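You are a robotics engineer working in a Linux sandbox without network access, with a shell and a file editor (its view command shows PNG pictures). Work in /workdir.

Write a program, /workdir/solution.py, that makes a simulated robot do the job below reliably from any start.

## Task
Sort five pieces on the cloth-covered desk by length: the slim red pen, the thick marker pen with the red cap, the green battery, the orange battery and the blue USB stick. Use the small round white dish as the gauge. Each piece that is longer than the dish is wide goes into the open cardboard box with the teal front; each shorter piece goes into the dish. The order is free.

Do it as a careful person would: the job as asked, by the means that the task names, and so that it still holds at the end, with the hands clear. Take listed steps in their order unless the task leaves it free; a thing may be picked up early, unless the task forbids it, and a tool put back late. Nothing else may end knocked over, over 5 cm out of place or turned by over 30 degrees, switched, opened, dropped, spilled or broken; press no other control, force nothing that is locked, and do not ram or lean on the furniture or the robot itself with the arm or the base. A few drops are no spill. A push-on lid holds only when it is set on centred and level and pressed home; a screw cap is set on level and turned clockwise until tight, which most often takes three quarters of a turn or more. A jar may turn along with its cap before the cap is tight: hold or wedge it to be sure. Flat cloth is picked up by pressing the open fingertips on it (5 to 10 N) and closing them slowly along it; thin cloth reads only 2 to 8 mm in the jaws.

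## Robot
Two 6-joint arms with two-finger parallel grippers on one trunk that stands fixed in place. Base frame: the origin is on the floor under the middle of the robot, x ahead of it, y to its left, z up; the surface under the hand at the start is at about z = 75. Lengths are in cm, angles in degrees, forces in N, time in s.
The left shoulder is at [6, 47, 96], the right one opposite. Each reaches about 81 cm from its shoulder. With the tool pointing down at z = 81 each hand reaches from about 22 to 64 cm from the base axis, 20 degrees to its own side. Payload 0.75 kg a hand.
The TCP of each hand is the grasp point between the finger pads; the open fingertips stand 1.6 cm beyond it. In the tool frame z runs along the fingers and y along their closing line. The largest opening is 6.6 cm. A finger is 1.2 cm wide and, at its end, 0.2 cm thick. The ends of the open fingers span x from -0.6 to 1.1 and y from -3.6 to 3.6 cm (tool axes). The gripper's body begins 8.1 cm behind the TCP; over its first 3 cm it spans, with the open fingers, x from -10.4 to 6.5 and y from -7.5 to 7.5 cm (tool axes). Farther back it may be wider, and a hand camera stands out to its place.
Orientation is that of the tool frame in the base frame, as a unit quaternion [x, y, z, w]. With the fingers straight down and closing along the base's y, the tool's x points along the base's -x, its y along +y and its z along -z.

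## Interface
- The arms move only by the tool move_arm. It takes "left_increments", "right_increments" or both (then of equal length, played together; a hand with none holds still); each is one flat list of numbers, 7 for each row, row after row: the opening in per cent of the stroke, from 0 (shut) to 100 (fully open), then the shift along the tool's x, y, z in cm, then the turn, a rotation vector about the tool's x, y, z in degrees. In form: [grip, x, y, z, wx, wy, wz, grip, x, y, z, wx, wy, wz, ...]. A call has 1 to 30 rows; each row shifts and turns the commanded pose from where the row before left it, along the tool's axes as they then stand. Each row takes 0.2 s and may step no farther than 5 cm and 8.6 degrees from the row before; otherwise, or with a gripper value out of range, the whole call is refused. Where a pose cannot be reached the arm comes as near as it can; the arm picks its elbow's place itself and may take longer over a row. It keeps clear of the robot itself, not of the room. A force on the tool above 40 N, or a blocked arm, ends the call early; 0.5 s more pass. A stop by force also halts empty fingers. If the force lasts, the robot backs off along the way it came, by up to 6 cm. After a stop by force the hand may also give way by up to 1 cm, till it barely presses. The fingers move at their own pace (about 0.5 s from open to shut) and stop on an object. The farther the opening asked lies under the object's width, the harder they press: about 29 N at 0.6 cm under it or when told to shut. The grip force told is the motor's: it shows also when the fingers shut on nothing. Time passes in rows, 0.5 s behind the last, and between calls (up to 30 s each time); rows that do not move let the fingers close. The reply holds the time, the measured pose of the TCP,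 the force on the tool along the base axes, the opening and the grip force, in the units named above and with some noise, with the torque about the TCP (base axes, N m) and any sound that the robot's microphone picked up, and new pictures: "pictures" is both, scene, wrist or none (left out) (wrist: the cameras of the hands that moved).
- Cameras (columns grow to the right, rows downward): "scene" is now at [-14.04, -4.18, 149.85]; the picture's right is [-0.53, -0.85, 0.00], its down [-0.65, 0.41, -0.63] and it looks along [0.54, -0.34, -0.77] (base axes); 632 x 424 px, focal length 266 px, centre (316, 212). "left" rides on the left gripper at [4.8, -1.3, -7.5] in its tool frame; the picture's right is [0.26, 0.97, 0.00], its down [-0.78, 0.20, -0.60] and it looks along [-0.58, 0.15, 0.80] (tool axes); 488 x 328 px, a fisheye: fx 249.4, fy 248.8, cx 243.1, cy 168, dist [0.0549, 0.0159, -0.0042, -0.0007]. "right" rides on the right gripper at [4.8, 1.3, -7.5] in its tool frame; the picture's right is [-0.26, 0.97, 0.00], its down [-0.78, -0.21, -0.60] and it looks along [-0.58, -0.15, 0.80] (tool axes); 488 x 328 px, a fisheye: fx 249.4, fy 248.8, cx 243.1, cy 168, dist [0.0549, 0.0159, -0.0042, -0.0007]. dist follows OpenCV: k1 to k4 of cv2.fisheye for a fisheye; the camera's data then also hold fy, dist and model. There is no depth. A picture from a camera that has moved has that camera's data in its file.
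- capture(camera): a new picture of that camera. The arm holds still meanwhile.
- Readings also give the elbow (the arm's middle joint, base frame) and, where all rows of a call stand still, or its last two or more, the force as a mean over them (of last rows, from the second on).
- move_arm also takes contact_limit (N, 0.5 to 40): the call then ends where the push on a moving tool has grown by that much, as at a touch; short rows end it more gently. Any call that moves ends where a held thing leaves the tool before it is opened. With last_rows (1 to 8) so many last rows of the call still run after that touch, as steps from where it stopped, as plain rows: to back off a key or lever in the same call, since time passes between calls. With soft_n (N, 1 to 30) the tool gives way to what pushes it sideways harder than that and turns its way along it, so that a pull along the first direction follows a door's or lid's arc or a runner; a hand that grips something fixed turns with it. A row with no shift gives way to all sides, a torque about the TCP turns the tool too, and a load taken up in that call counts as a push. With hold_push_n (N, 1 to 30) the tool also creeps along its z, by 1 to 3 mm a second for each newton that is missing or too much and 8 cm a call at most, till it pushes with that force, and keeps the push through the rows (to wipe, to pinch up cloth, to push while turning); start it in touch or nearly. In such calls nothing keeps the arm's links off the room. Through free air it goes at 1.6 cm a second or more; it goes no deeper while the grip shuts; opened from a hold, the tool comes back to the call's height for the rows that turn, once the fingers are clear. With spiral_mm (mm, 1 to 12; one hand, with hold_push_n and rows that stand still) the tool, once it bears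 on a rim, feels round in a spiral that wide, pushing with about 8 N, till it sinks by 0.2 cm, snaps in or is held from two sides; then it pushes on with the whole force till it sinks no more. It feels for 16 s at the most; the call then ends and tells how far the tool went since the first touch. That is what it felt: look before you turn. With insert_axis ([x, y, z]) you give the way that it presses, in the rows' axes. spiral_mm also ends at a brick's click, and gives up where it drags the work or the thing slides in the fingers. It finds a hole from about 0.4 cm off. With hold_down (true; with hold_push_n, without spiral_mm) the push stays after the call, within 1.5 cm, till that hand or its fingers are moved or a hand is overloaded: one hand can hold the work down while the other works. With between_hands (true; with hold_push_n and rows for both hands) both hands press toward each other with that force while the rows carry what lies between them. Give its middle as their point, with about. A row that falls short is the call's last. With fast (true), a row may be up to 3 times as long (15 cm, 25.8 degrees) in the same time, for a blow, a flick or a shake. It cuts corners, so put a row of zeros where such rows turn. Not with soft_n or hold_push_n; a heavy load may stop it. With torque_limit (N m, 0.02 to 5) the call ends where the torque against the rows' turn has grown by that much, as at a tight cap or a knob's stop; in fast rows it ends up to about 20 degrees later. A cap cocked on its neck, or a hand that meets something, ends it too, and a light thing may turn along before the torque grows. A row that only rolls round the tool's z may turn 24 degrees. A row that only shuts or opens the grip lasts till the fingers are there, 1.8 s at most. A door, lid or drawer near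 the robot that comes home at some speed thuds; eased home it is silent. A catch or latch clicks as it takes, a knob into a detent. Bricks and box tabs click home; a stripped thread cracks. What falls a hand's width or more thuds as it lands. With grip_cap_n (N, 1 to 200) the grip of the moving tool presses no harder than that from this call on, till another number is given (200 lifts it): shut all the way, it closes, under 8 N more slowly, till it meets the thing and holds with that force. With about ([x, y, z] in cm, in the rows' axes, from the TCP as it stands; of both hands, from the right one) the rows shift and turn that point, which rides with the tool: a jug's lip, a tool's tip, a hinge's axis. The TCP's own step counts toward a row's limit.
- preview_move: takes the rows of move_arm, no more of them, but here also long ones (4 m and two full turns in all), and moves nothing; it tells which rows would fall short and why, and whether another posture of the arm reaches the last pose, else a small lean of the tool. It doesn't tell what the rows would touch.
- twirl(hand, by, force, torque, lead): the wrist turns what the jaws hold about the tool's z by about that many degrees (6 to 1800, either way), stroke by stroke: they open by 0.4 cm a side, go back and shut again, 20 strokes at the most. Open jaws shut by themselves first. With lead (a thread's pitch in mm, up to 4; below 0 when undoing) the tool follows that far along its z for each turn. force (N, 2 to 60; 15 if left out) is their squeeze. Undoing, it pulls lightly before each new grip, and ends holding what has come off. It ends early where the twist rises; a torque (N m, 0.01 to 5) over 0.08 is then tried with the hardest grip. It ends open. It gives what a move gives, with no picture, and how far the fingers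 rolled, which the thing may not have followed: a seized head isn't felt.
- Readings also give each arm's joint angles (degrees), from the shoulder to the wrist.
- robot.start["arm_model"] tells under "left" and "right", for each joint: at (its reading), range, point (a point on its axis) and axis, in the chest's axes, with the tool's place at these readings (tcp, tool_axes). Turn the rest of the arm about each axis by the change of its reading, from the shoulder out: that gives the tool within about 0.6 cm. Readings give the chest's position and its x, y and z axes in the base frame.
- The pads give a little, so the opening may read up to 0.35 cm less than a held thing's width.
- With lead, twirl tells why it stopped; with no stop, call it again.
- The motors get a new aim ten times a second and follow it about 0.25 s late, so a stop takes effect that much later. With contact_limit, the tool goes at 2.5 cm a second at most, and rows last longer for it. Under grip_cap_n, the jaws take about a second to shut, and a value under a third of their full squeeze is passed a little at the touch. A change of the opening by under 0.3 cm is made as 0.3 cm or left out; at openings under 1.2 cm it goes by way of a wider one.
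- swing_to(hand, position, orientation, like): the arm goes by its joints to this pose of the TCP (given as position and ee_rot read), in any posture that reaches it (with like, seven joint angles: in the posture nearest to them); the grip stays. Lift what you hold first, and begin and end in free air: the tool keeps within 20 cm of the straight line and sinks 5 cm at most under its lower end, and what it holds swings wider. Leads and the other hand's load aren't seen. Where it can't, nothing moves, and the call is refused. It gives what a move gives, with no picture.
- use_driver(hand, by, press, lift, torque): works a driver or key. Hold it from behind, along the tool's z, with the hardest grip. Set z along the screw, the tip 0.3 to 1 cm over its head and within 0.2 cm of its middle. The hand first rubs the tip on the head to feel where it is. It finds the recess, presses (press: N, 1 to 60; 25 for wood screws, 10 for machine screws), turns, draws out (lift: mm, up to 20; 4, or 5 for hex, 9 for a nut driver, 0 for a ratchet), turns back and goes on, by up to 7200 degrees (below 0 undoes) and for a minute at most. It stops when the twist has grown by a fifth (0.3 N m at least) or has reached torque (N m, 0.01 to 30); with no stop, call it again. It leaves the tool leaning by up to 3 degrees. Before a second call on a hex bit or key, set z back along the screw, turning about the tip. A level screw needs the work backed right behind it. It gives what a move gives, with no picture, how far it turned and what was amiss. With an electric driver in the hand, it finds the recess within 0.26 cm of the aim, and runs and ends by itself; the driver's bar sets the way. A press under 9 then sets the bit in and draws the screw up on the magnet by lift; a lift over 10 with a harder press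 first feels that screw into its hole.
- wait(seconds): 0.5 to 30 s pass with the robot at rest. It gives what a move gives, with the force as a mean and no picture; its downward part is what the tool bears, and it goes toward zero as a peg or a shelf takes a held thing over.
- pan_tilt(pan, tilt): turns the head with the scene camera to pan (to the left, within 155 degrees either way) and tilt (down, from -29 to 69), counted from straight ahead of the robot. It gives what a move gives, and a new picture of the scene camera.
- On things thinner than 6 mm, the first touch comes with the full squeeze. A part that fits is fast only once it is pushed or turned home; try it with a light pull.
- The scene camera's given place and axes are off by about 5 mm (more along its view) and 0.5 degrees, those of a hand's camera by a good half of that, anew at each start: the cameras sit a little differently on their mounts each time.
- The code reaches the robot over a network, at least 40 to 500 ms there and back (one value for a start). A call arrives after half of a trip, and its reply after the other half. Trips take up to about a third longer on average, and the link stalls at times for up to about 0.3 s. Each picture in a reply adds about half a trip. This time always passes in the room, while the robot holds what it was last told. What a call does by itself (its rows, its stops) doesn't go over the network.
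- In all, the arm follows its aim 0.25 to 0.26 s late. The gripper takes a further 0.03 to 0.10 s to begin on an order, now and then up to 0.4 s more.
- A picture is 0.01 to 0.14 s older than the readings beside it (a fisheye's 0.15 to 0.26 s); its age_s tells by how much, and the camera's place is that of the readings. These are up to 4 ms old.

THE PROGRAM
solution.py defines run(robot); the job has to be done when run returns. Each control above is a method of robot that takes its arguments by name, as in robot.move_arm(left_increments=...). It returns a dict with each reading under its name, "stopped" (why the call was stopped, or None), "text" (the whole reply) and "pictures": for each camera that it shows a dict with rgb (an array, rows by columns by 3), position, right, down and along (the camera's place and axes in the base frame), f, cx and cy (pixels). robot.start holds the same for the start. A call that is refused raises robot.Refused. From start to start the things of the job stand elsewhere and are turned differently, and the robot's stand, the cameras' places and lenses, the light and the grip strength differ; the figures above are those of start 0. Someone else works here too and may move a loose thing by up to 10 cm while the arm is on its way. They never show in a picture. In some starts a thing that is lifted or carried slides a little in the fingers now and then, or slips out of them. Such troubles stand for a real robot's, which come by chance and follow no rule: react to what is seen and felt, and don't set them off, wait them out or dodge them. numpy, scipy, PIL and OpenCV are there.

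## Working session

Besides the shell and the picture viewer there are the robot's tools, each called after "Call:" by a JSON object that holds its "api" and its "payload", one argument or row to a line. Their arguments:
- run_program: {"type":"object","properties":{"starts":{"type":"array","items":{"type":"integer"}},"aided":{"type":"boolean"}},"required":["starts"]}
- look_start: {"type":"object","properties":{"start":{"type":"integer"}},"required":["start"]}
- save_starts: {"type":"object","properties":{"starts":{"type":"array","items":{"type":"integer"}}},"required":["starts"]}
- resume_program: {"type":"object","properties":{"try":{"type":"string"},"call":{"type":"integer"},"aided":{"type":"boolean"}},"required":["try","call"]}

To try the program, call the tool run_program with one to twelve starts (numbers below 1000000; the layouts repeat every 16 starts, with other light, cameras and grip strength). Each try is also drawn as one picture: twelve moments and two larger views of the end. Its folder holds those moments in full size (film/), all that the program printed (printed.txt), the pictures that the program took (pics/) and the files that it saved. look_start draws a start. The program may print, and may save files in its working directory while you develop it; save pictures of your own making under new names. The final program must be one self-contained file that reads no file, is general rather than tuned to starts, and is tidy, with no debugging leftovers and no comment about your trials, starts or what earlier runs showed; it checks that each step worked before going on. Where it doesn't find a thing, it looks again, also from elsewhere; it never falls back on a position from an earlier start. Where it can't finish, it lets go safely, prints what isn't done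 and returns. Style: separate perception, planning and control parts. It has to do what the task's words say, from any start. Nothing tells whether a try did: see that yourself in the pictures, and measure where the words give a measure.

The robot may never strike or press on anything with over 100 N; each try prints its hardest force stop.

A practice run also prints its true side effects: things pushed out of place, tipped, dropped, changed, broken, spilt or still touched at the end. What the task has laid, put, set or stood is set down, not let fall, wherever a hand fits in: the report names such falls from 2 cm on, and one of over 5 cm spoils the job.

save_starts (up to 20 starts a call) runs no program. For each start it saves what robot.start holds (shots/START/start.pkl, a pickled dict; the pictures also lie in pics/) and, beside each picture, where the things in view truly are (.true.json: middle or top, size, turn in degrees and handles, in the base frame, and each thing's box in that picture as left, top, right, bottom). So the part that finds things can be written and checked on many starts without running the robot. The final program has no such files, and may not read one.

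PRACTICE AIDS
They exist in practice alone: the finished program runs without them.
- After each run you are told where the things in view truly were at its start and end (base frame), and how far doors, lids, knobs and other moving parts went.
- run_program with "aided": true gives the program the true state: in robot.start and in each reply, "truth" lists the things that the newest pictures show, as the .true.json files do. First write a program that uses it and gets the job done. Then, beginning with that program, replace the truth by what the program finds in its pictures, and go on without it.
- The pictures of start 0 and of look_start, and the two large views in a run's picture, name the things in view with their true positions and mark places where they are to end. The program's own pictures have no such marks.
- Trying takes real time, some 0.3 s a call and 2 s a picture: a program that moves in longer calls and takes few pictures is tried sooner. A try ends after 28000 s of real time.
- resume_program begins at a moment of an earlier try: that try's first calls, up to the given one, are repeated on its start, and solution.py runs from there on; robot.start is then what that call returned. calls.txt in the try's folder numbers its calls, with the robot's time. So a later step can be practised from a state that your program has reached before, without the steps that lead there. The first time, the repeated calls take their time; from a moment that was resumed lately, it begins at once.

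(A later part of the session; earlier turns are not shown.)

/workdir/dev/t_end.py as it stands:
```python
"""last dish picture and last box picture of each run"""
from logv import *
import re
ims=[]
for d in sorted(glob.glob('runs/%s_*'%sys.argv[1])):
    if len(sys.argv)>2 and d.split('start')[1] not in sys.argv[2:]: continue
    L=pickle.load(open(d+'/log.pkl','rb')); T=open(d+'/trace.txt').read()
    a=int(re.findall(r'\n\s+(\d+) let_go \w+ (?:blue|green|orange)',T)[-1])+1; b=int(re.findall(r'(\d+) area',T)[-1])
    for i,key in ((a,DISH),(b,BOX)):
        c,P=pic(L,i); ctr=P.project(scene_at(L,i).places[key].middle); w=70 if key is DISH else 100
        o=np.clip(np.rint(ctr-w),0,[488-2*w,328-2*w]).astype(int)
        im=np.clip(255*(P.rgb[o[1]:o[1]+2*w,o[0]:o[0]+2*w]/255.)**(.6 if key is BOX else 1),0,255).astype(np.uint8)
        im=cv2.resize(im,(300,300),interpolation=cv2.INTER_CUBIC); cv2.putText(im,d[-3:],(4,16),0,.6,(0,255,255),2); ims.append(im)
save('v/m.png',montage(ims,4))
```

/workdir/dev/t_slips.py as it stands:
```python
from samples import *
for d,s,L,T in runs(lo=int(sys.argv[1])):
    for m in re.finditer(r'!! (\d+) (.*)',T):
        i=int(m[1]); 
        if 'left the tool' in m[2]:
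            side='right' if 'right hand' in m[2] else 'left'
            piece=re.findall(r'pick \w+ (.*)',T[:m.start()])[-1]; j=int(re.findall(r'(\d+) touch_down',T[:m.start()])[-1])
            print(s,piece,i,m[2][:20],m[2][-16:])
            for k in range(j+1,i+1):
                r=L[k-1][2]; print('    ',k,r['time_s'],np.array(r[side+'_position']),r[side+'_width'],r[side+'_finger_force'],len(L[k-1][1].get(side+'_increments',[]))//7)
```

```bash
cd /workdir; python dev/t_end.py 013 142 146 150 160 161 145; python dev/t_slips.py 013 | cut -c1-220 | head -40; grep -v " add " runs/013_start146/trace.txt | awk '/sort slim/{f=1} f' | grep -E "!!|touch_down|approach ->|fit_in" | cut -c1-150
```

```text
142 thick marker pen 208 stopped in row 3 (ri  measured one []
     207 323.1 [25.71 -3.3  76.72] 1.57 21.2 2
     208 325.4 [25.57 -3.86 82.17] 0.0 17.1 3
146 slim red pen 161 stopped in row 3 (le  measured one []
     160 222.3 [30.9   7.42 77.36] 0.86 33.0 2
     161 224.2 [30.55  7.88 82.08] 0.0 24.6 3
146 slim red pen 191 stopped in row 3 (le  measured one []
     190 268.3 [29.49 10.49 77.31] 1.14 32.6 2
     191 270.3 [29.05 10.94 82.47] 0.0 25.5 3
146 thick marker pen 272 stopped in row 1 (ri  measured one []
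     270 398.9 [30.21 -3.51 76.49] 1.53 33.2 2
     271 400.2 [29.89 -4.13 82.06] 1.69 0.2 3
     272 401.2 [29.87 -4.17 82.14] 0.0 25.6 1
160 thick marker pen 194 stopped in row 3 (ri  measured one []
     193 301.0 [ 22.15 -19.42  76.87] 1.91 26.9 2
     194 303.3 [ 22.07 -19.66  83.26] 0.0 21.1 3
   147 approach -> (P([34.65  8.   75.83] d[0.98 0.22 0.  ] q0.87),M([31.    7.17 77.05] o3.9 c0.4 n[12.83 -0.38]))
   159 touch_down -> 0.27
!! 161 stopped in row 3 (left hand): the held thing left the tool; the commanded pose is now the measured one []
   178 approach -> (P([33.4  10.92 75.83] d[0.98 0.18 0.  ] q0.86),M([29.72 10.24 77.05] o3.9 c0.4 n[10.58 -0.38]))
   189 touch_down -> 0.26
!! 191 stopped in row 3 (left hand): the held thing left the tool; the commanded pose is now the measured one []
   209 approach -> (P([31.81 11.92 75.82] d[0.97 0.23 0.  ] q0.95),M([35.47 12.77 77.05] o3.9 c0.4 n[-166.86   -0.32]))
   219 touch_down -> 0.21
   222 fit_in_hand -> P([-3.85 -0.36  1.37] d[ 1.   -0.01 -0.04] q0.43)
   226 fit_in_hand -> P([-3.94 -0.24  1.44] d[ 1.   -0.01 -0.07] q0.65)
   254 approach -> (P([30.15 -6.83 76.15] d[-0.06 -1.    0.  ] q0.84),M([30.34 -3.36 77.08] o4.6 c0.4 n[-93.33  -0.33]))
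   269 touch_down -> -0.58
!! 272 stopped in row 1 (right hand): the held thing left the tool; the commanded pose is now the measured one []
   291 approach -> (P([29.26 -6.66 76.15] d[-0.03 -1.    0.  ] q0.90),M([29.37 -3.19 77.07] o4.7 c0.4 n[-92.   -0.1]))
   303 touch_down -> 0.05
   306 fit_in_hand -> P([-3.71 -0.36  0.84] d[-1.    0.01 -0.03] q0.91)
   310 fit_in_hand -> P([-3.7  -0.22  1.11] d[-1.    0.01  0.03] q0.89)
```

View /workdir/v/m.png

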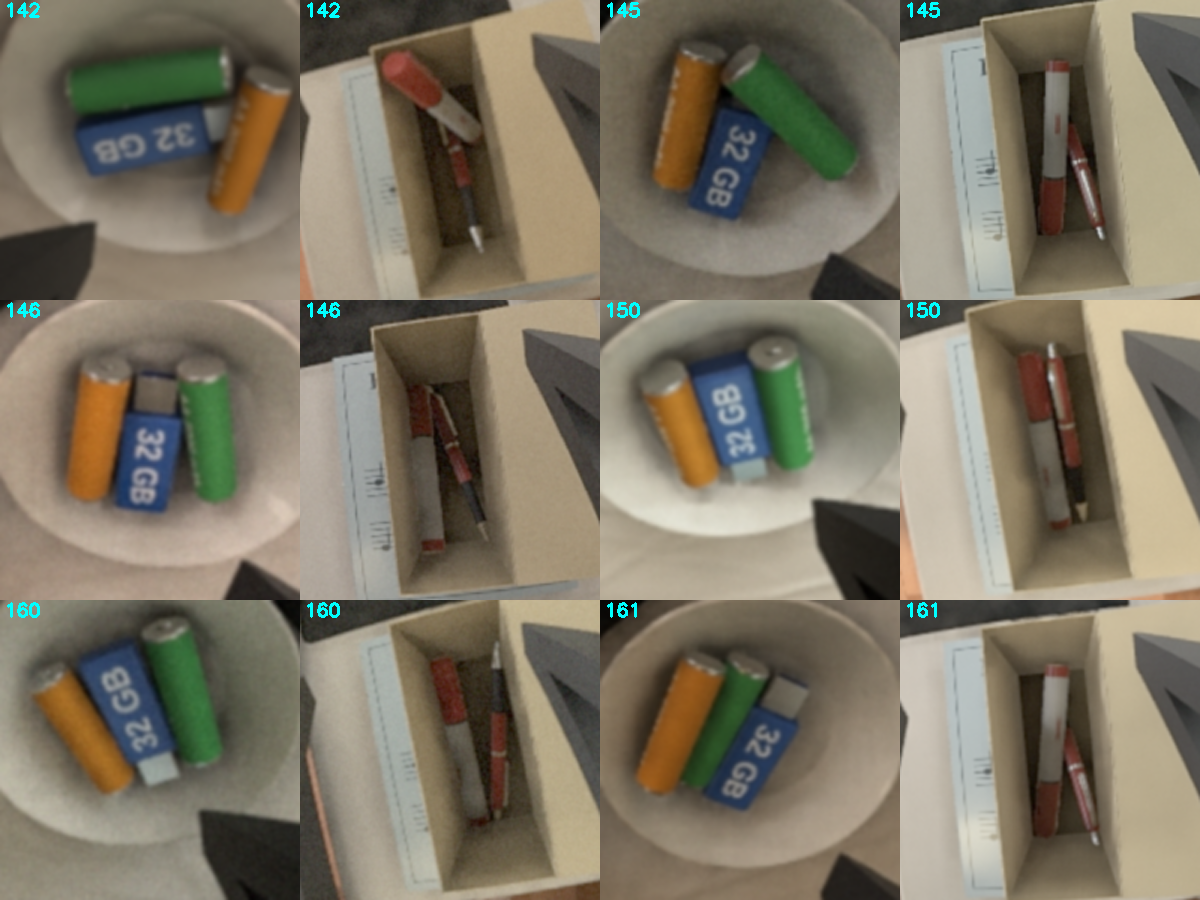

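```bash
cd /workdir; ls; wc -l src/*; cat dev/build.sh; ls runs | tail -5; cat src/d_scene.py
```

```text
dev
pics
runs
shots
solution.py
src
start0
v
  174 src/a_head.py
  147 src/b_picture.py
  300 src/c_shapes.py
  153 src/d_scene.py
  157 src/e_model.py
  316 src/f_plan.py
  177 src/g_control.py
  338 src/h_job.py
 1762 total
cd /workdir
cat src/[a-z]_*.py > dev/sol.py
if [ "$1" = final ]; then cp dev/sol.py solution.py; else cat dev/sol.py dev/hook.py > solution.py; fi
013_start147
013_start150
013_start153
013_start160
013_start161
# ======================================================================================
# Perception: the scene
# ======================================================================================

class View(NamedTuple):
    """A picture of a hand's camera, and where the motors read the hand to be."""
    picture: Picture
    hand: Pose

    def twisted(self, twist):
        return self.picture.turned(twist, self.hand.position)


class Scene:
    """Where the things are, and how long they were measured to be. shift is what has to be added
    to the head camera's given place; by_head holds the things last seen by that camera."""

    def __init__(self):
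        self.places, self.lengths, self.by_head, self.ruled_out = {}, {}, set(), []
        self.shift, self.shift_doubt = np.zeros(3), 1.2

    def knows_layout(self):
        return all(shape in self.places for shape in (BOX, BOOKS, MAT, DISH))

    def note(self, shape, place, by_head=False):
        if place is not None:
            self.places[shape] = place
            (self.by_head.add if by_head else self.by_head.discard)(shape)
        return place

    def forget(self, shape):
        self.places.pop(shape, None)
        self.by_head.discard(shape)

    def rule_out(self, piece):
        """A hand found nothing at the piece's place: the head camera is no longer believed there."""
        self.ruled_out.append((piece, self.places[piece].middle))
        self.forget(piece)

    def with_moved(self, shapes, by):
        other = copy.copy(self)
        other.places = {shape: place.shifted(by) if shape in shapes else place
                        for shape, place in self.places.items()}
        return other

    def on_cloth(self, points):
        """Whether the points lie on the part of the desk that the job takes up."""
        around_dish = norm(points - self.places[DISH].middle) < 9.0 if DISH in self.places else False
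        around_mat = beside(self.places[MAT], MAT_SIZE, points) < 9.5
        around_books = beside(self.places[BOOKS].shifted([0.0, 6.0, 0.0]), BOOKS_SIZE + [0.0, 2.0, 0.0], points) < 10.0
        return in_work_area(points) & (around_dish | around_mat | around_books)

    def in_dish(self, piece):
        place = self.places.get(piece)
        return place is not None and norm((place.middle - self.places[DISH].middle)[:2]) < 0.38 * DISH.length

    def find(self, shape, picture, near=None, within=np.inf):
        """Looks for the dish or a piece outside the box, and measures it if it is new."""
        box, (x, y, z) = self.places[BOX], BOX_SIZE / 2
        frame = Pose(box.middle, turn(2, heading_of(box.direction)))
        picture = picture.without([frame.carry(grid([-x, 0.0, x], [-y, y], [2.0 - 2 * z, -z, 0.0])),
                                   frame.carry(grid([-x, 0.0, x], [-y, -3 * y], 0.5))], 0)
        near, allowed = near or self.places.get(shape), self.on_cloth
        if shape is DISH:
            within, allowed = min(within, 13.0), in_work_area
        place = shape.find(picture, self.places[BOOKS], near, within, allowed)
        if place is not None and shape not in self.lengths:
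            self.lengths[shape] = shape.length * shape.fit(picture, place, 0.3, 3.0, stretch=0.08).scale
        return place

    def refresh(self, shape, picture):
        """Looks for a thing in a picture of the head camera. A thing whose last place is hidden
        is taken to be still there."""
        last = self.places.get(shape)
        if last is not None and shape.judged(picture, last).seen < 0.87 * last.seen:
            return None
        if shape in (BOX, MAT):
            place = shape.find(picture, self.places.get(BOOKS), last)
        else:
            place = self.find(shape, picture)
        least_seen = 0.6 if shape in PIECES or last is None else 0.87 * last.seen
        if place is None or place.seen < least_seen or any(
                piece is shape and norm(middle - place.middle) < 2.5 for piece, middle in self.ruled_out):
            return None
        return self.note(shape, place, by_head=True)

    def survey(self, picture, pieces):
        """Takes in a picture of the head camera and returns the pieces that it shows."""
        if self.refresh(BOX, picture) and BOOKS not in self.places:
            self.note(BOOKS, BOOKS.under(picture, self.places[BOX]), True)
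        if BOOKS in self.places:
            self.refresh(MAT, picture)
        if MAT not in self.places:
            return []
        self.refresh(DISH, picture)
        return [piece for piece in pieces if self.refresh(piece, picture)]


class Registration:
    """Estimates two errors of the robot's senses from things that several pictures show: the
    twist of a hand against its readings, and the shift of the head camera."""

    def __init__(self, scene, twist):
        self.scene, self.twist, self.tracks = scene, twist, {}
        self.expected = np.r_[twist, scene.shift[:2], 0.0]
        self.doubts = np.r_[3.0, 3.0, 3.0, scene.shift_doubt, scene.shift_doubt, 0.5]

    def add(self, view, places):
        """Takes in the places that a view gave under the twist so far. Moves the scene by the
        change of the shift, and returns the new twist."""
        picture, scene = view.twisted(self.twist), self.scene
        for shape, place in places.items():
            if place is not None:
                self.tracks.setdefault(shape, []).append((view, picture.project(place.middle), place.middle))
        x = least_squares(self._misfits, self.expected).x
        change = vectors(x[3], x[4], 0.0) - scene.shift
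        scene.places, scene.shift = scene.with_moved(scene.by_head, change).places, scene.shift + change
        if any(len(track) > 2 and shape in scene.by_head for shape, track in self.tracks.items()):
            scene.shift_doubt = 0.3
        self.twist = x[:3]
        return self.twist

    def _misfits(self, x):
        rows, scene = [(x - self.expected) / self.doubts], self.scene
        for shape, track in self.tracks.items():
            spots = [(view.twisted(x[:3]).on_level(pixel, middle[2] + x[5])[:2],
                      0.012 * norm(middle - view.picture.position)) for view, pixel, middle in track]
            if shape in scene.by_head:
                spots.append(((scene.places[shape].middle - scene.shift)[:2] + x[3:5], 0.4))
            rows += [np.arcsinh((a - b) / np.hypot(doubt_a, doubt_b))
                     for (a, doubt_a), (b, doubt_b) in itertools.combinations(spots, 2)]
        return np.concatenate(rows)


def coloured_area(picture, colour, points, cell):
    """How many square cm of a colour are seen over a grid of points."""
    pixels = picture.project(points)
    return float((picture.sample(colour, pixels) * picture.sample("free", pixels)).sum()) * cell ** 2


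def shows_in_dish(picture, piece, dish):
    offsets, band = grid(np.arange(-5.0, 5.0, 0.2), np.arange(-5.0, 5.0, 0.2), -1.0), piece.bands[0]
    area = coloured_area(picture, band.colour, dish.middle + offsets[norm(offsets[:, :2]) < 4.8], 0.2)
    return area > 0.6 * band.radius * (band.end - band.start)


def area_in_box(picture, piece, box):
    x, y = BOX_SIZE[:2] / 2
    frame = Pose(box.middle, turn(2, heading_of(box.direction)))
    points = frame.carry(grid(np.arange(-x, x, 0.15), np.arange(-y, y, 0.15), 0.0))
    return coloured_area(picture, piece.bands[0].colour, points, 0.15)
```

```bash
cd /workdir; cat src/h_job.py
```

```text
# ======================================================================================
# The job
# ======================================================================================

class BoxSight(NamedTuple):
    """Where a hand saw the box, less where the head camera did, and the hand's twist then."""
    offset: np.ndarray
    twist: np.ndarray


class Job:
    TRIES = 9
    HEAD_DIRECTIONS = ((-3.0, 52.0), (-25.0, 50.0), (20.0, 50.0), (-10.0, 40.0))

    def __init__(self, robot):
        self.link, self.scene = Link(robot), Scene()
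        self.arms = {side: Arm(self.link, side) for side in SIDES}
        self.head = Head(self.link, list(self.arms.values()))
        self.sorted, self.delivered, self.held = set(), set(), None
        self.tries, self.area_in_box = dict.fromkeys(PIECES, 0), 0.0

    def run(self):
        try:
            self.find_layout()
            while self.sort_next() or self.review():
                pass
        except Setback as setback:
            print(f"Had to stop: {setback}.")
        for piece in PIECES:
            print(self.verdict(piece))

    # ---- The course of the job ----

    def find_layout(self):
        for arm in self.arms.values():
            arm.set_opening(FULL_OPENING)
            arm.steer([PARKED[arm.side]])
        for direction in self.HEAD_DIRECTIONS:
            self.scene.survey(self.head.look(self.scene.shift, direction), PIECES)
            if self.scene.knows_layout():
                return
        raise Setback("the box, the mat and the dish weren't all found")

    def sort_next(self):
        """Has one try at a piece that isn't sorted. Returns whether there was one to try."""
        pending = [piece for piece in PIECES if piece not in self.sorted and self.tries[piece] < self.TRIES]
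        if not pending:
            return False
        piece = min(pending, key=lambda piece: self.tries[piece] // 3)
        self.tries[piece] += 1
        try:
            self.sort(piece)
        except Setback as setback:
            print(f"{piece.name}: {setback}.")
            self.recover(piece)
        return True

    def review(self):
        """With the hands clear, checks that no piece lies where it shouldn't. Returns whether
        there is more to do."""
        for arm in self.arms.values():
            self.park(arm)
        strays = set(filter(self.is_astray, self.survey()))
        self.sorted -= strays
        return any(self.tries[piece] < self.TRIES for piece in strays)

    def goal_of(self, piece):
        return BOX if self.scene.lengths[piece] > self.scene.lengths[DISH] else DISH

    def is_astray(self, piece):
        """Whether a piece that is seen outside the box lies where it shouldn't."""
        return self.goal_of(piece) is BOX or not self.scene.in_dish(piece)

    def verdict(self, piece):
        if piece not in self.sorted:
            return f"NOT DONE: the {piece.name} wasn't seen where it belongs."
        return (f"The {piece.name} is in the {self.goal_of(piece).name}: it is {self.scene.lengths[piece]:.1f} cm "
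                f"long, the dish {self.scene.lengths[DISH]:.1f} cm wide.")

    def sort(self, piece):
        if not self.locate(piece) or not self.is_astray(piece):
            self.sorted.add(piece)
            return
        goal = self.goal_of(piece)
        transfer = plan_transfer(self.scene, {side: arm.twist for side, arm in self.arms.items()}, piece, goal)
        if transfer is None:
            raise Setback("no hand can get at it")
        arm = self.take_turn(transfer.side)
        sight = self.sight_box(arm, piece, transfer.release) if transfer.goal is BOX else None
        self.travel(arm, transfer.grasp.back(LOOKS[0]))
        with arm.backing_out(transfer.grasp, LIFT):
            self.pick(arm, piece, *self.approach(arm, piece, transfer.grasp))
        hold, _ = self.check_hold(arm, piece, self.held)
        if transfer.goal is BOX:
            self.put_in_box(arm, piece, hold, transfer.release, sight)
        elif transfer.goal is DISH:
            self.put_in_dish(arm, piece, hold, transfer.release)
        else:
            self.put_on_mat(arm, piece, hold)
            return
        self.sorted.add(piece)
        self.delivered.add(piece)

    def recover(self, piece):
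        """Gets the hands empty after a setback."""
        for arm in self.arms.values():
            for _ in range(3):
                try:
                    if arm.holds(piece):
                        self.put_on_mat(arm, piece, self.held)
                except Setback as setback:
                    print(f"{piece.name}: {setback}.")
            arm.set_opening(FULL_OPENING)

    # ---- Finding ----

    def survey(self, leave_out=None):
        """Looks with the head camera at all that can be seen from outside the box."""
        pieces = [piece for piece in PIECES if piece is not leave_out]
        return self.scene.survey(self.head.look(self.scene.shift), pieces)

    def locate(self, piece):
        """Gives a piece a place; one that a hand has seen from near by is kept. Returns False if
        the piece was seen at its goal and nothing speaks against its being there still."""
        self.survey(leave_out=piece if piece in self.scene.places.keys() - self.scene.by_head else None)
        if piece not in self.scene.places:
            for arm in self.arms.values():
                self.park(arm)
            self.survey()
        if piece in self.scene.places or piece in self.delivered or self.search(piece):
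            return piece in self.scene.places
        if not (piece in self.scene.lengths and self.goal_of(piece) is BOX and self.box_shows(piece)):
            self.tries[piece] += self.TRIES // 2
            raise Setback("it can't be found")
        self.delivered.add(piece)
        return False

    def look_from(self, view_of):
        """A picture by the hand for which view_of plans the better pose; None if neither gets there."""
        move, arm = min(((view_of(self.planner(arm)), arm) for arm in self.arms.values()),
                        key=lambda option: option[0].cost + 1.5 * option[1].is_parked())
        if move.cost > FEASIBLE:
            return None
        self.travel(self.take_turn(arm.side), move.pose)
        return arm.look().twisted(arm.twist)

    def box_shows(self, piece):
        """Whether more of a piece's colour is seen in the box than when it was last looked into."""
        box = self.scene.places[BOX]
        for along in (0.0, -4.0, 4.0):
            picture = self.look_from(lambda planner: planner.view_into_box(along))
            area = 0.0 if picture is None else area_in_box(picture, piece, RIM.around(picture, box) or box)
            if area > 1.22 * self.area_in_box + 0.25:
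                self.area_in_box = area
                return True
        return False

    def search(self, piece):
        """Looks the desk over with the hands' cameras, first where the head camera can't see."""
        scene, picture = self.scene, self.head.look(self.scene.shift)
        obstacles = Obstacles(scene)
        spots = grid(np.arange(16.0, 75.0, 3.0), np.arange(-48.0, 48.0, 3.0), MAT_Z + 0.7)
        spots = spots[scene.on_cloth(spots) & (spots[:, 0] > PLATE_FRONT) & (spots[:, 0] < obstacles.back)]
        spots[beside(obstacles.books, BOOKS_SIZE, spots) < 0.0, 2] = BOOKS_Z + 0.7
        spots = spots[obstacles.from_fixtures(spots) > 0.5]
        middle = (obstacles.mat.middle + obstacles.books.middle) / 2
        spots = spots[np.argsort(norm(spots - middle) + spots[:, 0] + 100.0 * obstacles.in_sight(picture, spots))]
        for _ in range(16):
            if not len(spots):
                break
            picture = self.look_from(lambda planner: planner.view_of(spots[0]))
            done = norm(spots - spots[0]) < 5.0
            if picture is not None:
                place = scene.find(piece, picture)
                if place is not None and place.quality * place.seen > 0.5:
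                    scene.note(piece, place)
                    return True
                done |= obstacles.in_sight(picture, spots) & (norm(spots - spots[0]) < 16.0)
            spots = spots[~done]
        return False

    # ---- Getting about ----

    def planner(self, arm, piece=None, scene=None):
        return Planner(scene or self.scene, arm.side, arm.twist, piece)

    def travel(self, arm, target, piece=None, hold=None):
        if hold is None:
            arm.set_opening(FULL_OPENING)
        path = self.planner(arm, piece).path(arm.pose(), target, arm.width(), hold)
        if path is None:
            raise Setback(f"there is no clear way for the {arm.side} arm")
        arm.follow(path)

    def park(self, arm):
        if not arm.is_parked():
            self.travel(arm, PARKED[arm.side])

    def take_turn(self, side):
        """Only one arm is over the desk at a time."""
        self.park(self.arms[SIDES[side == "left"]])
        return self.arms[side]

    # ---- Picking ----

    def approach(self, arm, piece, grasp):
        """Comes down on a piece in stages, looking at it each time. Returns its place and the grasp."""
        scene, place = self.scene, self.scene.places[piece]
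        is_long, (facing, tilt) = self.goal_of(piece) is BOX, grasp.numbers
        registration = Registration(scene, arm.twist)
        for distance, leeway in zip(LOOKS, (4.0, 2.5, 2.0)):
            if distance == LOOKS[-1]:
                arm.set_opening(grasp.opening)
            arm.reach(grasp.back(distance), 0.08 * distance + 0.1)
            view = arm.look()
            picture = view.twisted(arm.twist)
            seen = scene.find(piece, picture, near=place)
            if seen is None:
                scene.rule_out(piece)
                raise Setback("it isn't where it was")
            if norm(seen.middle - place.middle) > leeway or abs(dot(seen.direction, place.direction)) < 0.9:
                scene.note(piece, seen)
                raise Setback("it lies elsewhere than was thought")
            others = {shape: scene.find(shape, picture, within=4.0) for shape in (DISH, *PIECES)
                      if shape in scene.places and shape is not piece and shape not in self.sorted}
            pixel = picture.project(seen.middle)
            arm.twist = registration.add(view, {piece: seen, **others})
            picture = view.twisted(arm.twist)
            place = piece.fit(picture, replace(seen, middle=picture.on_level(pixel, seen.middle[2])), 0.2, 3.0)
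            grasp = self.planner(arm, piece).grasp(place, is_long, facing, tilt, tilt_spread=4.0)
        scene.note(piece, place)
        if grasp.cost > FEASIBLE + 2.0:
            raise Setback("there is no room for the fingers")
        return place, grasp

    def pick(self, arm, piece, place, grasp):
        """Sets the fingertips on the ground beside a piece and shuts them on it."""
        self.scene.forget(piece)
        self.delivered.discard(piece)
        arm.set_opening(grasp.opening)
        arm.reach(grasp.back(LOOKS[-1] - 0.8), 0.3)
        if arm.touch_down(grasp) > 0.75:
            raise Setback("the fingers met something above the ground")
        self.held = hold_of(place, grasp.pose)
        arm.set_opening(0.0)
        if not arm.holds(piece):
            arm.set_opening(grasp.opening)
            raise Setback("the fingers didn't shut on it")

    def check_hold(self, arm, piece, hold):
        """Checks that the piece is still held. Returns how it lies there now, and the view."""
        view = arm.look()
        if not arm.holds(piece):
            raise Setback("it slipped out of the fingers")
        seen = piece.fit_in_hand(view.picture, view.hand, hold)
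        self.held = seen if seen.quality > 0.35 else hold
        return self.held, view

    # ---- Placing ----

    def let_go(self, arm, piece, release, distance):
        """Comes in along the release's way, opens the fingers and goes back."""
        arm.reach(release.back(distance), 0.5)
        with arm.backing_out(release, distance):
            arm.lower(release)
            if not arm.holds(piece):
                raise Setback("it slipped out of the fingers")
            arm.set_opening(release.opening)
        arm.set_opening(FULL_OPENING)

    def put_on_mat(self, arm, piece, hold):
        release = self.planner(arm, piece).onto_mat(hold)
        self.travel(arm, release.back(HOVER), piece, hold)
        self.let_go(arm, piece, release, HOVER)
        self.scene.note(piece, self.scene.find(piece, arm.look().twisted(arm.twist)))

    def put_in_dish(self, arm, piece, hold, release):
        scene = local = self.scene
        for _ in range(4):
            release = self.planner(arm, piece, local).into_dish(hold, release)
            if release.cost > FEASIBLE:
                release = self.planner(arm, piece, local).into_dish(hold)
            if release.cost > FEASIBLE:
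                raise Setback("this hand can't lay it into the dish")
            if local is not scene and is_near(arm.pose(), release.back(HOVER), 4.0, 15.0):
                break
            self.travel(arm, release.back(HOVER), piece, hold)
            self.survey(leave_out=piece)
            hold, view = self.check_hold(arm, piece, hold)
            dish = scene.find(DISH, view.twisted(arm.twist)) or scene.places[DISH]
            offset = dish.middle - scene.places[DISH].middle
            local = scene.with_moved([DISH, *filter(scene.in_dish, PIECES)], offset)
        else:
            raise Setback("the dish wasn't found under the hand")
        self.let_go(arm, piece, release, HOVER)
        picture = arm.look().twisted(arm.twist)
        place = scene.find(piece, picture)
        scene.note(piece, place and place.shifted(-offset), by_head=True)
        if not shows_in_dish(picture, piece, local.places[DISH]):
            raise Setback("it isn't seen in the dish")

    def sight_box(self, arm, piece, release):
        """A held piece hides the box from the hand's camera, so the open hand looks at the rim
        beforehand, in the posture of the release."""
        scene = self.scene
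        front = level(heading_of(scene.places[BOX].direction) + 90.0)
        target = release.pose.shifted(6.0 * UP + 3.0 * front - 4.0 * unit(release.pose.axes[:, 2] * [1, 1, 0]))
        self.travel(arm, target)
        arm.reach(target, 1.0)
        picture = arm.look().twisted(arm.twist)
        self.survey(leave_out=piece)
        rim = RIM.around(picture, scene.places[BOX])
        if rim is None or norm(rim.middle - scene.places[BOX].middle) > 4.0:
            raise Setback("the box's rim wasn't found under the hand")
        return BoxSight(rim.middle - scene.places[BOX].middle + scene.shift, arm.twist)

    def put_in_box(self, arm, piece, hold, release, sight):
        scene, arm.twist = self.scene, sight.twist
        for attempt in range(4):
            planner = self.planner(arm, piece, scene.with_moved([BOX], sight.offset - scene.shift))
            release = planner.into_box(hold, release)
            if release.cost > FEASIBLE:
                raise Setback("this hand can't lower it into the box")
            rise = RIM_Z + 3.5 - held_points(piece, hold, release.pose)[:, 2].min()
            if attempt > 0 and is_near(arm.pose(), release.back(rise), 3.0, 10.0):
                break
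            self.travel(arm, release.back(rise), piece, hold)
            self.survey(leave_out=piece)
            hold, _ = self.check_hold(arm, piece, hold)
        else:
            raise Setback("it doesn't hang still over the box")
        self.let_go(arm, piece, release, rise)
        if not self.box_shows(piece):
            raise Setback("it isn't seen in the box")


def run(robot):
    Job(robot).run()
```

```bash
cd /workdir; cat src/c_shapes.py; cat dev/hook.py; ls dev
```

```text
# ======================================================================================
# Perception: what the things look like, and how they are found
# ======================================================================================

def in_work_area(points):
    x, y = points[..., 0], points[..., 1]
    return (x > 12.0) & (x < 80.0) & (np.abs(y) < 50.0)


class Shape:
    """Something that is found by laying its outline over a picture.

    probes(picture, middles, directions, scales) gives, for a stack of trial places, how well
    each probe on the outline agrees, whether it can be seen, and its weight. guesses(picture,
    books) gives rough places that are worth a closer fit.
    """

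    def merit(self, picture, middles, directions, scales):
        agreement, seen, weights = self.probes(picture, middles, directions, scales)
        return (agreement * seen + 0.25 * (1.0 - seen)) @ weights / weights.sum()

    def judged(self, picture, place):
        """The place with its quality: the agreement of the seen probes, less if they are few."""
        agreement, seen, weights = self.probes(
            picture, place.middle[None], place.direction[None], np.array([place.scale]))
        share, total = np.average([seen[0], (agreement * seen)[0]], axis=1, weights=weights)
        return replace(place, quality=total / max(share, 0.6), seen=share)

    def fit(self, picture, guess, reach=0.8, swing=10.0, stretch=0.0):
        """The level place near a guess that agrees best with the picture."""
        def places(rows):
            return vectors(rows[..., 0], rows[..., 1], guess.middle[2]), level(rows[..., 2]), rows[..., 3]

        start = [*guess.middle[:2], heading_of(guess.direction), 1.0]
        row, _ = best_of(lambda rows: self.merit(picture, *places(rows)), start,
                         [reach, reach, swing, stretch], count=80)
        return self.judged(picture, Place(*places(row)))

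    def find(self, picture, books=None, near=None, within=np.inf, allowed=in_work_area):
        """The best place in the picture, or None. near is where it was last known to be."""
        guesses = [guess for guess in self.guesses(picture, books) if allowed(guess.middle)]
        guesses += [] if near is None else [near]

        def distance(place):
            return 0.0 if near is None else norm(place.middle - near.middle)

        def rank(place):
            return (place.quality - 0.25) * max(place.seen, 0.6) - 0.004 * min(distance(place), 30.0)

        guesses = [self.judged(picture, guess) for guess in guesses if distance(guess) < within + 3]
        fits = [self.fit(picture, guess) for guess in sorted(guesses, key=rank)[-4:]]
        fits = [fit for fit in fits if fit.quality >= self.good_enough and distance(fit) < within]
        return max(fits, key=rank, default=None)


class Band(NamedTuple):
    """A coloured stretch of a piece, measured along it from its middle."""
    colour: str
    start: float
    end: float
    radius: float
    weight: float = 1.0


class Piece(Shape):
    """A rod with coloured bands. The first band is the one that catches the eye. marks tell the
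    ends apart: each is a shiny spot, a duller one that mirrors it, and a weight."""

    def __init__(self, name, length, width, height, *bands, marks=(), good_enough=0.55):
        self.name, self.length, self.width, self.height = name, length, width, height
        self.bands, self.marks, self.good_enough = bands, marks, good_enough

    def axis(self, middle, direction, count=7):
        """Points along the piece, such that balls of its width around them fill it."""
        half = (self.length - self.height) / 2
        return middle[..., None, :] + direction[..., None, :] * np.linspace(-half, half, count)[:, None]

    def probes(self, picture, middles, directions, scales):
        parts, directions = [], directions[:, None]
        for colour, start, end, radius, weight in self.bands:
            stations = np.linspace(start, end, 9)
            spine = middles[:, None] + directions * (scales[:, None] * stations)[..., None]
            rays = unit(spine - picture.position)
            across = unit(np.cross(directions, rays))
            edges = [spine[:, 1:-1] + sign * radius * across[:, 1:-1] for sign in (1, -1)]
            inward = [-sign * across[:, 1:-1] for sign in (1, -1)]
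            for index, sign in ((0, -1), (8, 1)):
                ray = rays[:, [index]]
                away = dot(sign * directions, ray)[..., None]
                outward = unit(sign * directions - away * ray)
                is_end_face = abs(stations[index]) >= self.length / 2
                bulge = 0.45 * self.height * (np.abs(away) if is_end_face else away)
                edges.append(spine[:, [index]] + bulge * outward
                             + across[:, [index]] * radius * np.array([[-0.3], [0.0], [0.3]]))
                inward.append(np.repeat(-outward, 3, axis=1))
            inner, outer, seen = picture.astride(np.hstack(edges), np.hstack(inward), radius)
            inside = picture.sample(colour, inner)
            crisp = inside * np.tanh(np.abs(picture.step("light", inner, outer)) / 0.25)
            if colour in ("white", "black"):
                agreement = inside - 0.6 + 0.6 * crisp
            else:
                agreement = 0.65 * (inside - picture.sample(colour, outer)) + 0.35 * crisp
            parts.append((agreement, seen, weight * np.r_[np.ones(14), np.full(6, 1.5)]))
        for *stations, weight in self.marks:
            station, ahead, aside = grid(stations, np.linspace(-0.5, 0.5, 5), [-0.25, 0.0, 0.25]).T[..., None]
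            spots = middles[:, None] + directions * (scales[:, None, None] * station + ahead)
            pixels = picture.project(spots + aside * unit(np.cross(directions, spots - picture.position)))
            shiny, dull = picture.sample("pale", pixels).reshape(len(middles), 2, -1).max(-1).T[..., None]
            seen = picture.sample("free", pixels).min(-1, keepdims=True)
            agreement = parts[0][0].mean(-1, keepdims=True) * np.tanh((shiny - dull) / 0.2)
            parts.append((agreement, seen, np.array([weight * parts[0][2].sum()])))
        return [np.concatenate(part, -1) for part in zip(*parts)]

    def guesses(self, picture, books):
        band, guesses = self.bands[0], []
        for pixels in picture.blobs(band.colour):
            points = picture.on_level(pixels, BOOKS_Z + self.height / 2)
            if beside(books, BOOKS_SIZE, points.mean(0)) > 0.0:
                points = picture.on_level(pixels, MAT_Z + self.height / 2)
                if beside(books, BOOKS_SIZE, points.mean(0)) < 1.3:
                    continue
            centre = points.mean(0)
            variances, ways = np.linalg.eigh(np.cov(points[:, :2].T))
            width, length = np.sqrt(12.0 * np.maximum(variances, 0.0))
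            full = band.end - band.start
            if 0.3 * full < length < 1.5 * full and width < 2 * band.radius + 2.5:
                spare = max(full - length, 0.0) / 2
                for sign, slide in itertools.product((1, -1), (0.0, spare, -spare)[:3 if spare > 0.6 else 1]):
                    direction = sign * np.append(ways[:, 1], 0.0)
                    middle = centre - direction * ((band.start + band.end) / 2 + slide)
                    guesses.append(Place(middle, direction))
        return guesses

    def fit_in_hand(self, picture, hand, hold):
        """Where the piece lies between the fingers. Both holds are places in the tool frame."""
        pivot = hold.middle + hold.direction * dot(TIP - hold.middle, hold.direction)

        def holds(rows):
            slide, swing, deeper, aside, askew = rows.T
            direction = turn(1, swing) @ unit(hold.direction + np.radians(askew)[:, None] * [0, 1, 0])[..., None]
            direction = direction[..., 0]
            along = dot(hold.middle - pivot, hold.direction) + slide
            return pivot + vectors(0.0, aside, deeper) + direction * along[:, None], direction

        def merit(rows):
            middles, directions = holds(rows)
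            unlikely = ((rows / [4.0, 60.0, 1.2, 1.0, 10.0]) ** 2).sum(1)
            return self.merit(picture, hand.carry(middles), directions @ hand.axes.T,
                              np.ones(len(rows))) - 0.15 * unlikely

        row, _ = max((best_of(merit, [0.0, swing, 0.0, 0.0, 0.0], [1.0, 12.0, 0.3, 0.2, 1.5], count=160, rounds=10)
                      for swing in (0.0, 25.0, 55.0, -25.0)), key=lambda result: result[1])
        middles, directions = holds(row[None])
        seen = self.judged(picture, Place(hand.carry(middles)[0], hand.axes @ directions[0]))
        return Place(middles[0], directions[0], quality=seen.quality)


class Outline(Shape):
    """Straight edges of a level thing: colour, two ends, and the way to the colour's side."""

    def __init__(self, name, edges, good_enough):
        self.name, self.edges, self.good_enough = name, edges, good_enough

    def contrast(self, picture, colour, inner, outer, from_outside):
        return picture.step(colour, inner, outer)

    def probes(self, picture, middles, directions, scales):
        frames, parts = Pose(middles, turn(2, heading_of(directions))), []
        for colour, start, end, inside in self.edges:
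            start, end, inside = np.array([start, end, inside], float)
            edge = frames.carry(start + np.linspace(0.06, 0.94, 15)[:, None] * (end - start))
            across = unit(np.cross((frames.axes @ (end - start))[:, None], edge - picture.position))
            inside = (frames.axes @ inside)[:, None]
            inner, outer, seen = picture.astride(edge, across * np.sign(dot(across, inside))[..., None])
            agreement = self.contrast(picture, colour, inner, outer, dot(inside, edge - picture.position) > 0.0)
            parts.append((agreement, seen, np.full(15, norm(end - start))))
        return [np.concatenate(part, -1) for part in zip(*parts)]


class Box(Outline):
    """The box by its teal front. Its place is the middle of its rim, with the front to its left."""

    def __init__(self):
        x, y = BOX_SIZE[:2] / 2
        super().__init__("box", [("teal", (-x, y, 0), (x, y, 0), (0, 0, -1)),
                                 ("teal", (-x, y, 0), (-x, y, -8), (1, 0, 0)),
                                 ("teal", (x, y, 0), (x, y, -8), (-1, 0, 0))], 0.4)

    def guesses(self, picture, books):
        guesses = []
        for pixels in picture.blobs("teal"):
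            front = picture.on_level(pixels.mean(0), RIM_Z - 5.0)
            area = len(pixels) * (norm(front - picture.position) / picture.focal[0]) ** 2
            if area > 15.0:
                for heading, back in grid([60.0, 75.0, 90.0, 105.0, 120.0], np.arange(-2.0, 2.1)):
                    middle = front + 5.0 * UP + (BOX_SIZE[1] / 2 + back) * level(heading - 90.0)
                    guesses.append(Place(middle, level(heading)))
        return guesses


class Rim(Outline):
    """The box as a hand sees it from above: an opening lined with brown card."""

    def __init__(self):
        x, y = BOX_SIZE[:2] / 2
        super().__init__("rim", [("card", (-x, y, 0), (x, y, 0), (0, -1, 0)),
                                 ("shade", (-x, y, 0), (-x, -y, 0), (1, 0, 0)),
                                 ("shade", (x, y, 0), (x, -y, 0), (-1, 0, 0))], 0.38)

    def contrast(self, picture, colour, inner, outer, from_outside):
        """The end walls are brown on both faces: there, the shade of the inside tells."""
        lining = picture.step("card", inner, outer)
        if colour == "card":
            return lining
        shade = np.tanh(picture.step("light", outer, inner) / 0.3)
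        return np.where(from_outside, shade * picture.sample("card", outer), np.maximum(lining, np.abs(shade)))

    def around(self, picture, box):
        fits = [self.fit(picture, box.shifted(shift), reach=0.8, swing=4.0)
                for shift in grid([-1.2, 1.2], [-1.5, 0.0, 1.5], 0.0)]
        best = max(fits, key=lambda fit: fit.quality - 0.01 * norm(fit.middle - box.middle) ** 2)
        return best if best.quality >= self.good_enough else None


class Books(Outline):
    """The books that the box stands on. Their place is the middle of the top cover."""

    def __init__(self):
        x, y, thickness = BOOKS_SIZE / 2
        super().__init__("books", [("cover", (-x, y, -thickness), (x, y, -thickness), (0, 0, 1)),
                                   ("cover", (-x, -y, 0), (x, -y, 0), (0, 1, 0)),
                                   ("cover", (x, -y, 0), (x, y, 0), (-1, 0, 0)),
                                   ("cover", (-x, -y, 0), (-x, y, 0), (1, 0, 0))], 0.0)

    def under(self, picture, box):
        guess = Place(vectors(*box.middle[:2], BOOKS_Z), box.direction)
        return self.fit(picture, self.fit(picture, guess, reach=2.5, swing=4.0), swing=2.0)


class Mat(Outline):
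    """The black mat: ground that is known to be free of other things."""

    def __init__(self):
        corners = np.array([(1, 1, 0), (-1, 1, 0), (-1, -1, 0), (1, -1, 0)]) * MAT_SIZE / 2
        super().__init__("mat", [("black", a, b, -a - b)
                                 for a, b in zip(corners, np.roll(corners, 1, 0))], 0.4)

    def guesses(self, picture, books):
        middles = grid(np.arange(22.0, 66.0, 0.7), np.arange(-35.0, 35.0, 0.7), MAT_Z)
        directions = np.broadcast_to(books.direction, middles.shape)
        merits = self.merit(picture, middles, directions, np.ones(len(middles)))
        return [Place(middle, books.direction) for middle in middles[np.argsort(-merits)[:3]]]


class Dish(Shape):
    """A ring with a sharp edge, white inside, and of a cooler white than the cloth around it."""
    name, length, good_enough = "dish", 11.0, 0.5

    def probes(self, picture, middles, directions, scales):
        outward = level(np.arange(0.0, 360.0, 9.0))
        edge = middles[:, None] + outward * (scales * 0.49 * self.length)[:, None, None]
        inner, outer, seen = picture.astride(edge, -outward)
        middle = (inner + outer) / 2
        tangent = unit(np.roll(middle, 1, -2) - np.roll(middle, -1, -2))
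        tangent *= np.abs(dot(tangent[..., ::-1] * [1, -1], inner - middle))[..., None]
        across, along = picture.step("light", inner, outer), picture.step("light", middle + tangent, middle - tangent)
        sharp = (np.where(across > 0.0, 1.0, 0.5) * across ** 2 - along ** 2) / (across ** 2 + along ** 2 + 0.035 ** 2)
        wall, cloth = picture.project(edge - 0.9 * outward), picture.project(edge + 1.2 * outward)
        white = picture.sample("white", wall)
        plain = white * seen * picture.sample("white", cloth)
        cooler = (picture.step("cool", wall, cloth) * plain).sum(-1) / (plain.sum(-1) + 2.0)
        return white * sharp * (0.7 + 0.3 * ramp(cooler, 0.004, 0.014))[:, None], seen, np.ones(len(outward))

    def guesses(self, picture, books):
        middles = grid(np.arange(22.0, 78.0, 0.7), np.arange(-42.0, 42.0, 0.7), DESK_Z + DISH_HEIGHT)
        middles = middles[picture.sample("white", picture.project(middles)) > 0.0]
        middles = middles[beside(books, BOOKS_SIZE, middles) > 0.4 * self.length]
        if not len(middles):
            return []
        merits, guesses = self.merit(picture.coarse(), middles, None, np.ones(len(middles))), []
        for _ in range(5):
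            guesses.append(Place(middles[merits.argmax()], level(0.0)))
            merits[norm(middles - guesses[-1].middle) < 3.0] = -np.inf
        return guesses


BOX, BOOKS, MAT, DISH = Box(), Books(), Mat(), Dish()
RIM = Rim()
PIECES = (
    Piece("blue USB stick", 5.4, 1.9, 1.0, Band("blue", -2.7, 1.5, 0.98), Band("white", 1.6, 2.7, 0.6, 0.25)),
    Piece("green battery", 5.0, 1.4, 1.4, Band("green", -2.35, 2.35, 0.7)),
    Piece("orange battery", 5.0, 1.4, 1.4, Band("orange", -2.35, 2.35, 0.7)),
    Piece("slim red pen", 14.2, 1.05, 1.05, Band("red", -6.3, 1.95, 0.53),
          Band("black", 2.0, 5.3, 0.5, 0.15), Band("white", 5.3, 6.9, 0.28, 0.12),
          marks=[(-6.8, 2.45, 0.2), (-1.35, -3.0, 0.1)], good_enough=0.62),
    Piece("thick marker pen", 13.5, 1.65, 1.7, Band("red", 2.5, 6.75, 0.9), Band("red", -6.75, -5.9, 0.8, 0.5),
          Band("white", -5.9, 2.3, 0.82, 0.4)),
)




# ---- development hook ----
import pickle as _pk, time as _t, traceback as _tb
_LOG=[]; _F=open('trace.txt','w'); np.set_printoptions(precision=2,suppress=True,linewidth=220)
def _p(*a): print(*a,file=_F,flush=True)
def _short(v):
    if isinstance(v,Place): return 'P(%s d%s q%.2f)'%(v.middle,v.direction,v.quality)
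    if isinstance(v,Move): return 'M(%s o%.1f c%.1f n%s)'%(v.pose.position,v.opening,v.cost,v.numbers)
    if isinstance(v,Shape): return v.name
    if isinstance(v,Arm): return v.side
    if isinstance(v,Pose): return str(v.position) if v.position.ndim==1 else 'path%d/%.0f'%(len(v.position),v.position[:,2].max())
    if isinstance(v,(View,Picture)): return ''
    if isinstance(v,(tuple,list)): return '('+','.join(map(_short,v))+')'
    if isinstance(v,dict): return str({_short(k):_short(x) for k,x in v.items()})
    if isinstance(v,float): return '%.2f'%v
    return str(v)
def _wrap(c,n,args=1,enter=False):
    f=getattr(c,n)
    def g(self,*a,**k):
        if enter: _p('>>',len(_LOG),n,*map(_short,a[:args]))
        r=f(self,*a,**k)
        if not enter: _p('  ',len(_LOG),n,*map(_short,a[:args]),'->',_short(r))
        return r
    setattr(c,n,g)
for _n in('sort','recover','search','review','approach','pick','put_in_dish','put_in_box','put_on_mat','let_go','sight_box'): _wrap(Job,_n,0 if _n=='review' else 2,True)
_wrap(Rim,'around',0); _wrap(Job,'box_shows',1); _wrap(Planner,'view_into_box',1); _wrap(Job,'sight_box',0); _wrap(Registration,'add',2); _wrap(Piece,'fit_in_hand',0); _wrap(Arm,'touch_down',0); _wrap(Planner,'path',0); _wrap(Job,'approach',0); _wrap(Job,'let_go',4)
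_aib=area_in_box
def area_in_box(*a):
    r=_aib(*a); _p('  ',len(_LOG),'area',r); return r
_call=Link.call; _JOB=[]
def _c(self,name,**k):
    r=_call(self,name,**k); J=_JOB[0]
    st=dict(places={s.name:(p.middle,p.direction,p.quality) for s,p in J.scene.places.items()},shift=J.scene.shift,twist={s:a.twist for s,a in J.arms.items()},aim={s:tuple(a.aim) for s,a in J.arms.items()})
    q=dict(r)
    if q.get('pictures'): q['pictures']={c:dict(d,rgb=cv2.imencode('.png',d['rgb'])[1]) for c,d in q['pictures'].items()}
    _LOG.append((name,k,q,st))
    if r.get('stopped') or 'heard' in r.get('text',''): _p('!!',len(_LOG),r.get('stopped'),[l for l in r['text'].split('\n') if 'heard' in l])
    return r
Link.call=_c
def run(robot):
    J=Job(robot); _JOB.append(J); t=_t.process_time()
    try: J.run()
    except Exception: print(_tb.format_exc()[-900:])
    _p('cpu',_t.process_time()-t,'calls',len(_LOG),'shift',J.scene.shift)
    _pk.dump(_LOG,open('log.pkl','wb'))
base.py
build.sh
cam.py
common.py
ed.py
finger.pkl
fitfinger.py
hook.py
logv.py
old_b_picture.py
samples.py
sol.py
t_carry.py
t_cmp.py
t_dish.py
t_dish2.py
t_dish3.py
t_dishmove.py
t_end.py
t_false.py
t_find.py
t_lag.py
t_lower.py
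t_one.py
t_pen.py
t_pen2.py
t_plan.py
t_read.py
t_rim.py
t_room.py
t_routes.py
t_slips.py
t_surv.py
t_twist.py
t_view.py
truepose.py
```

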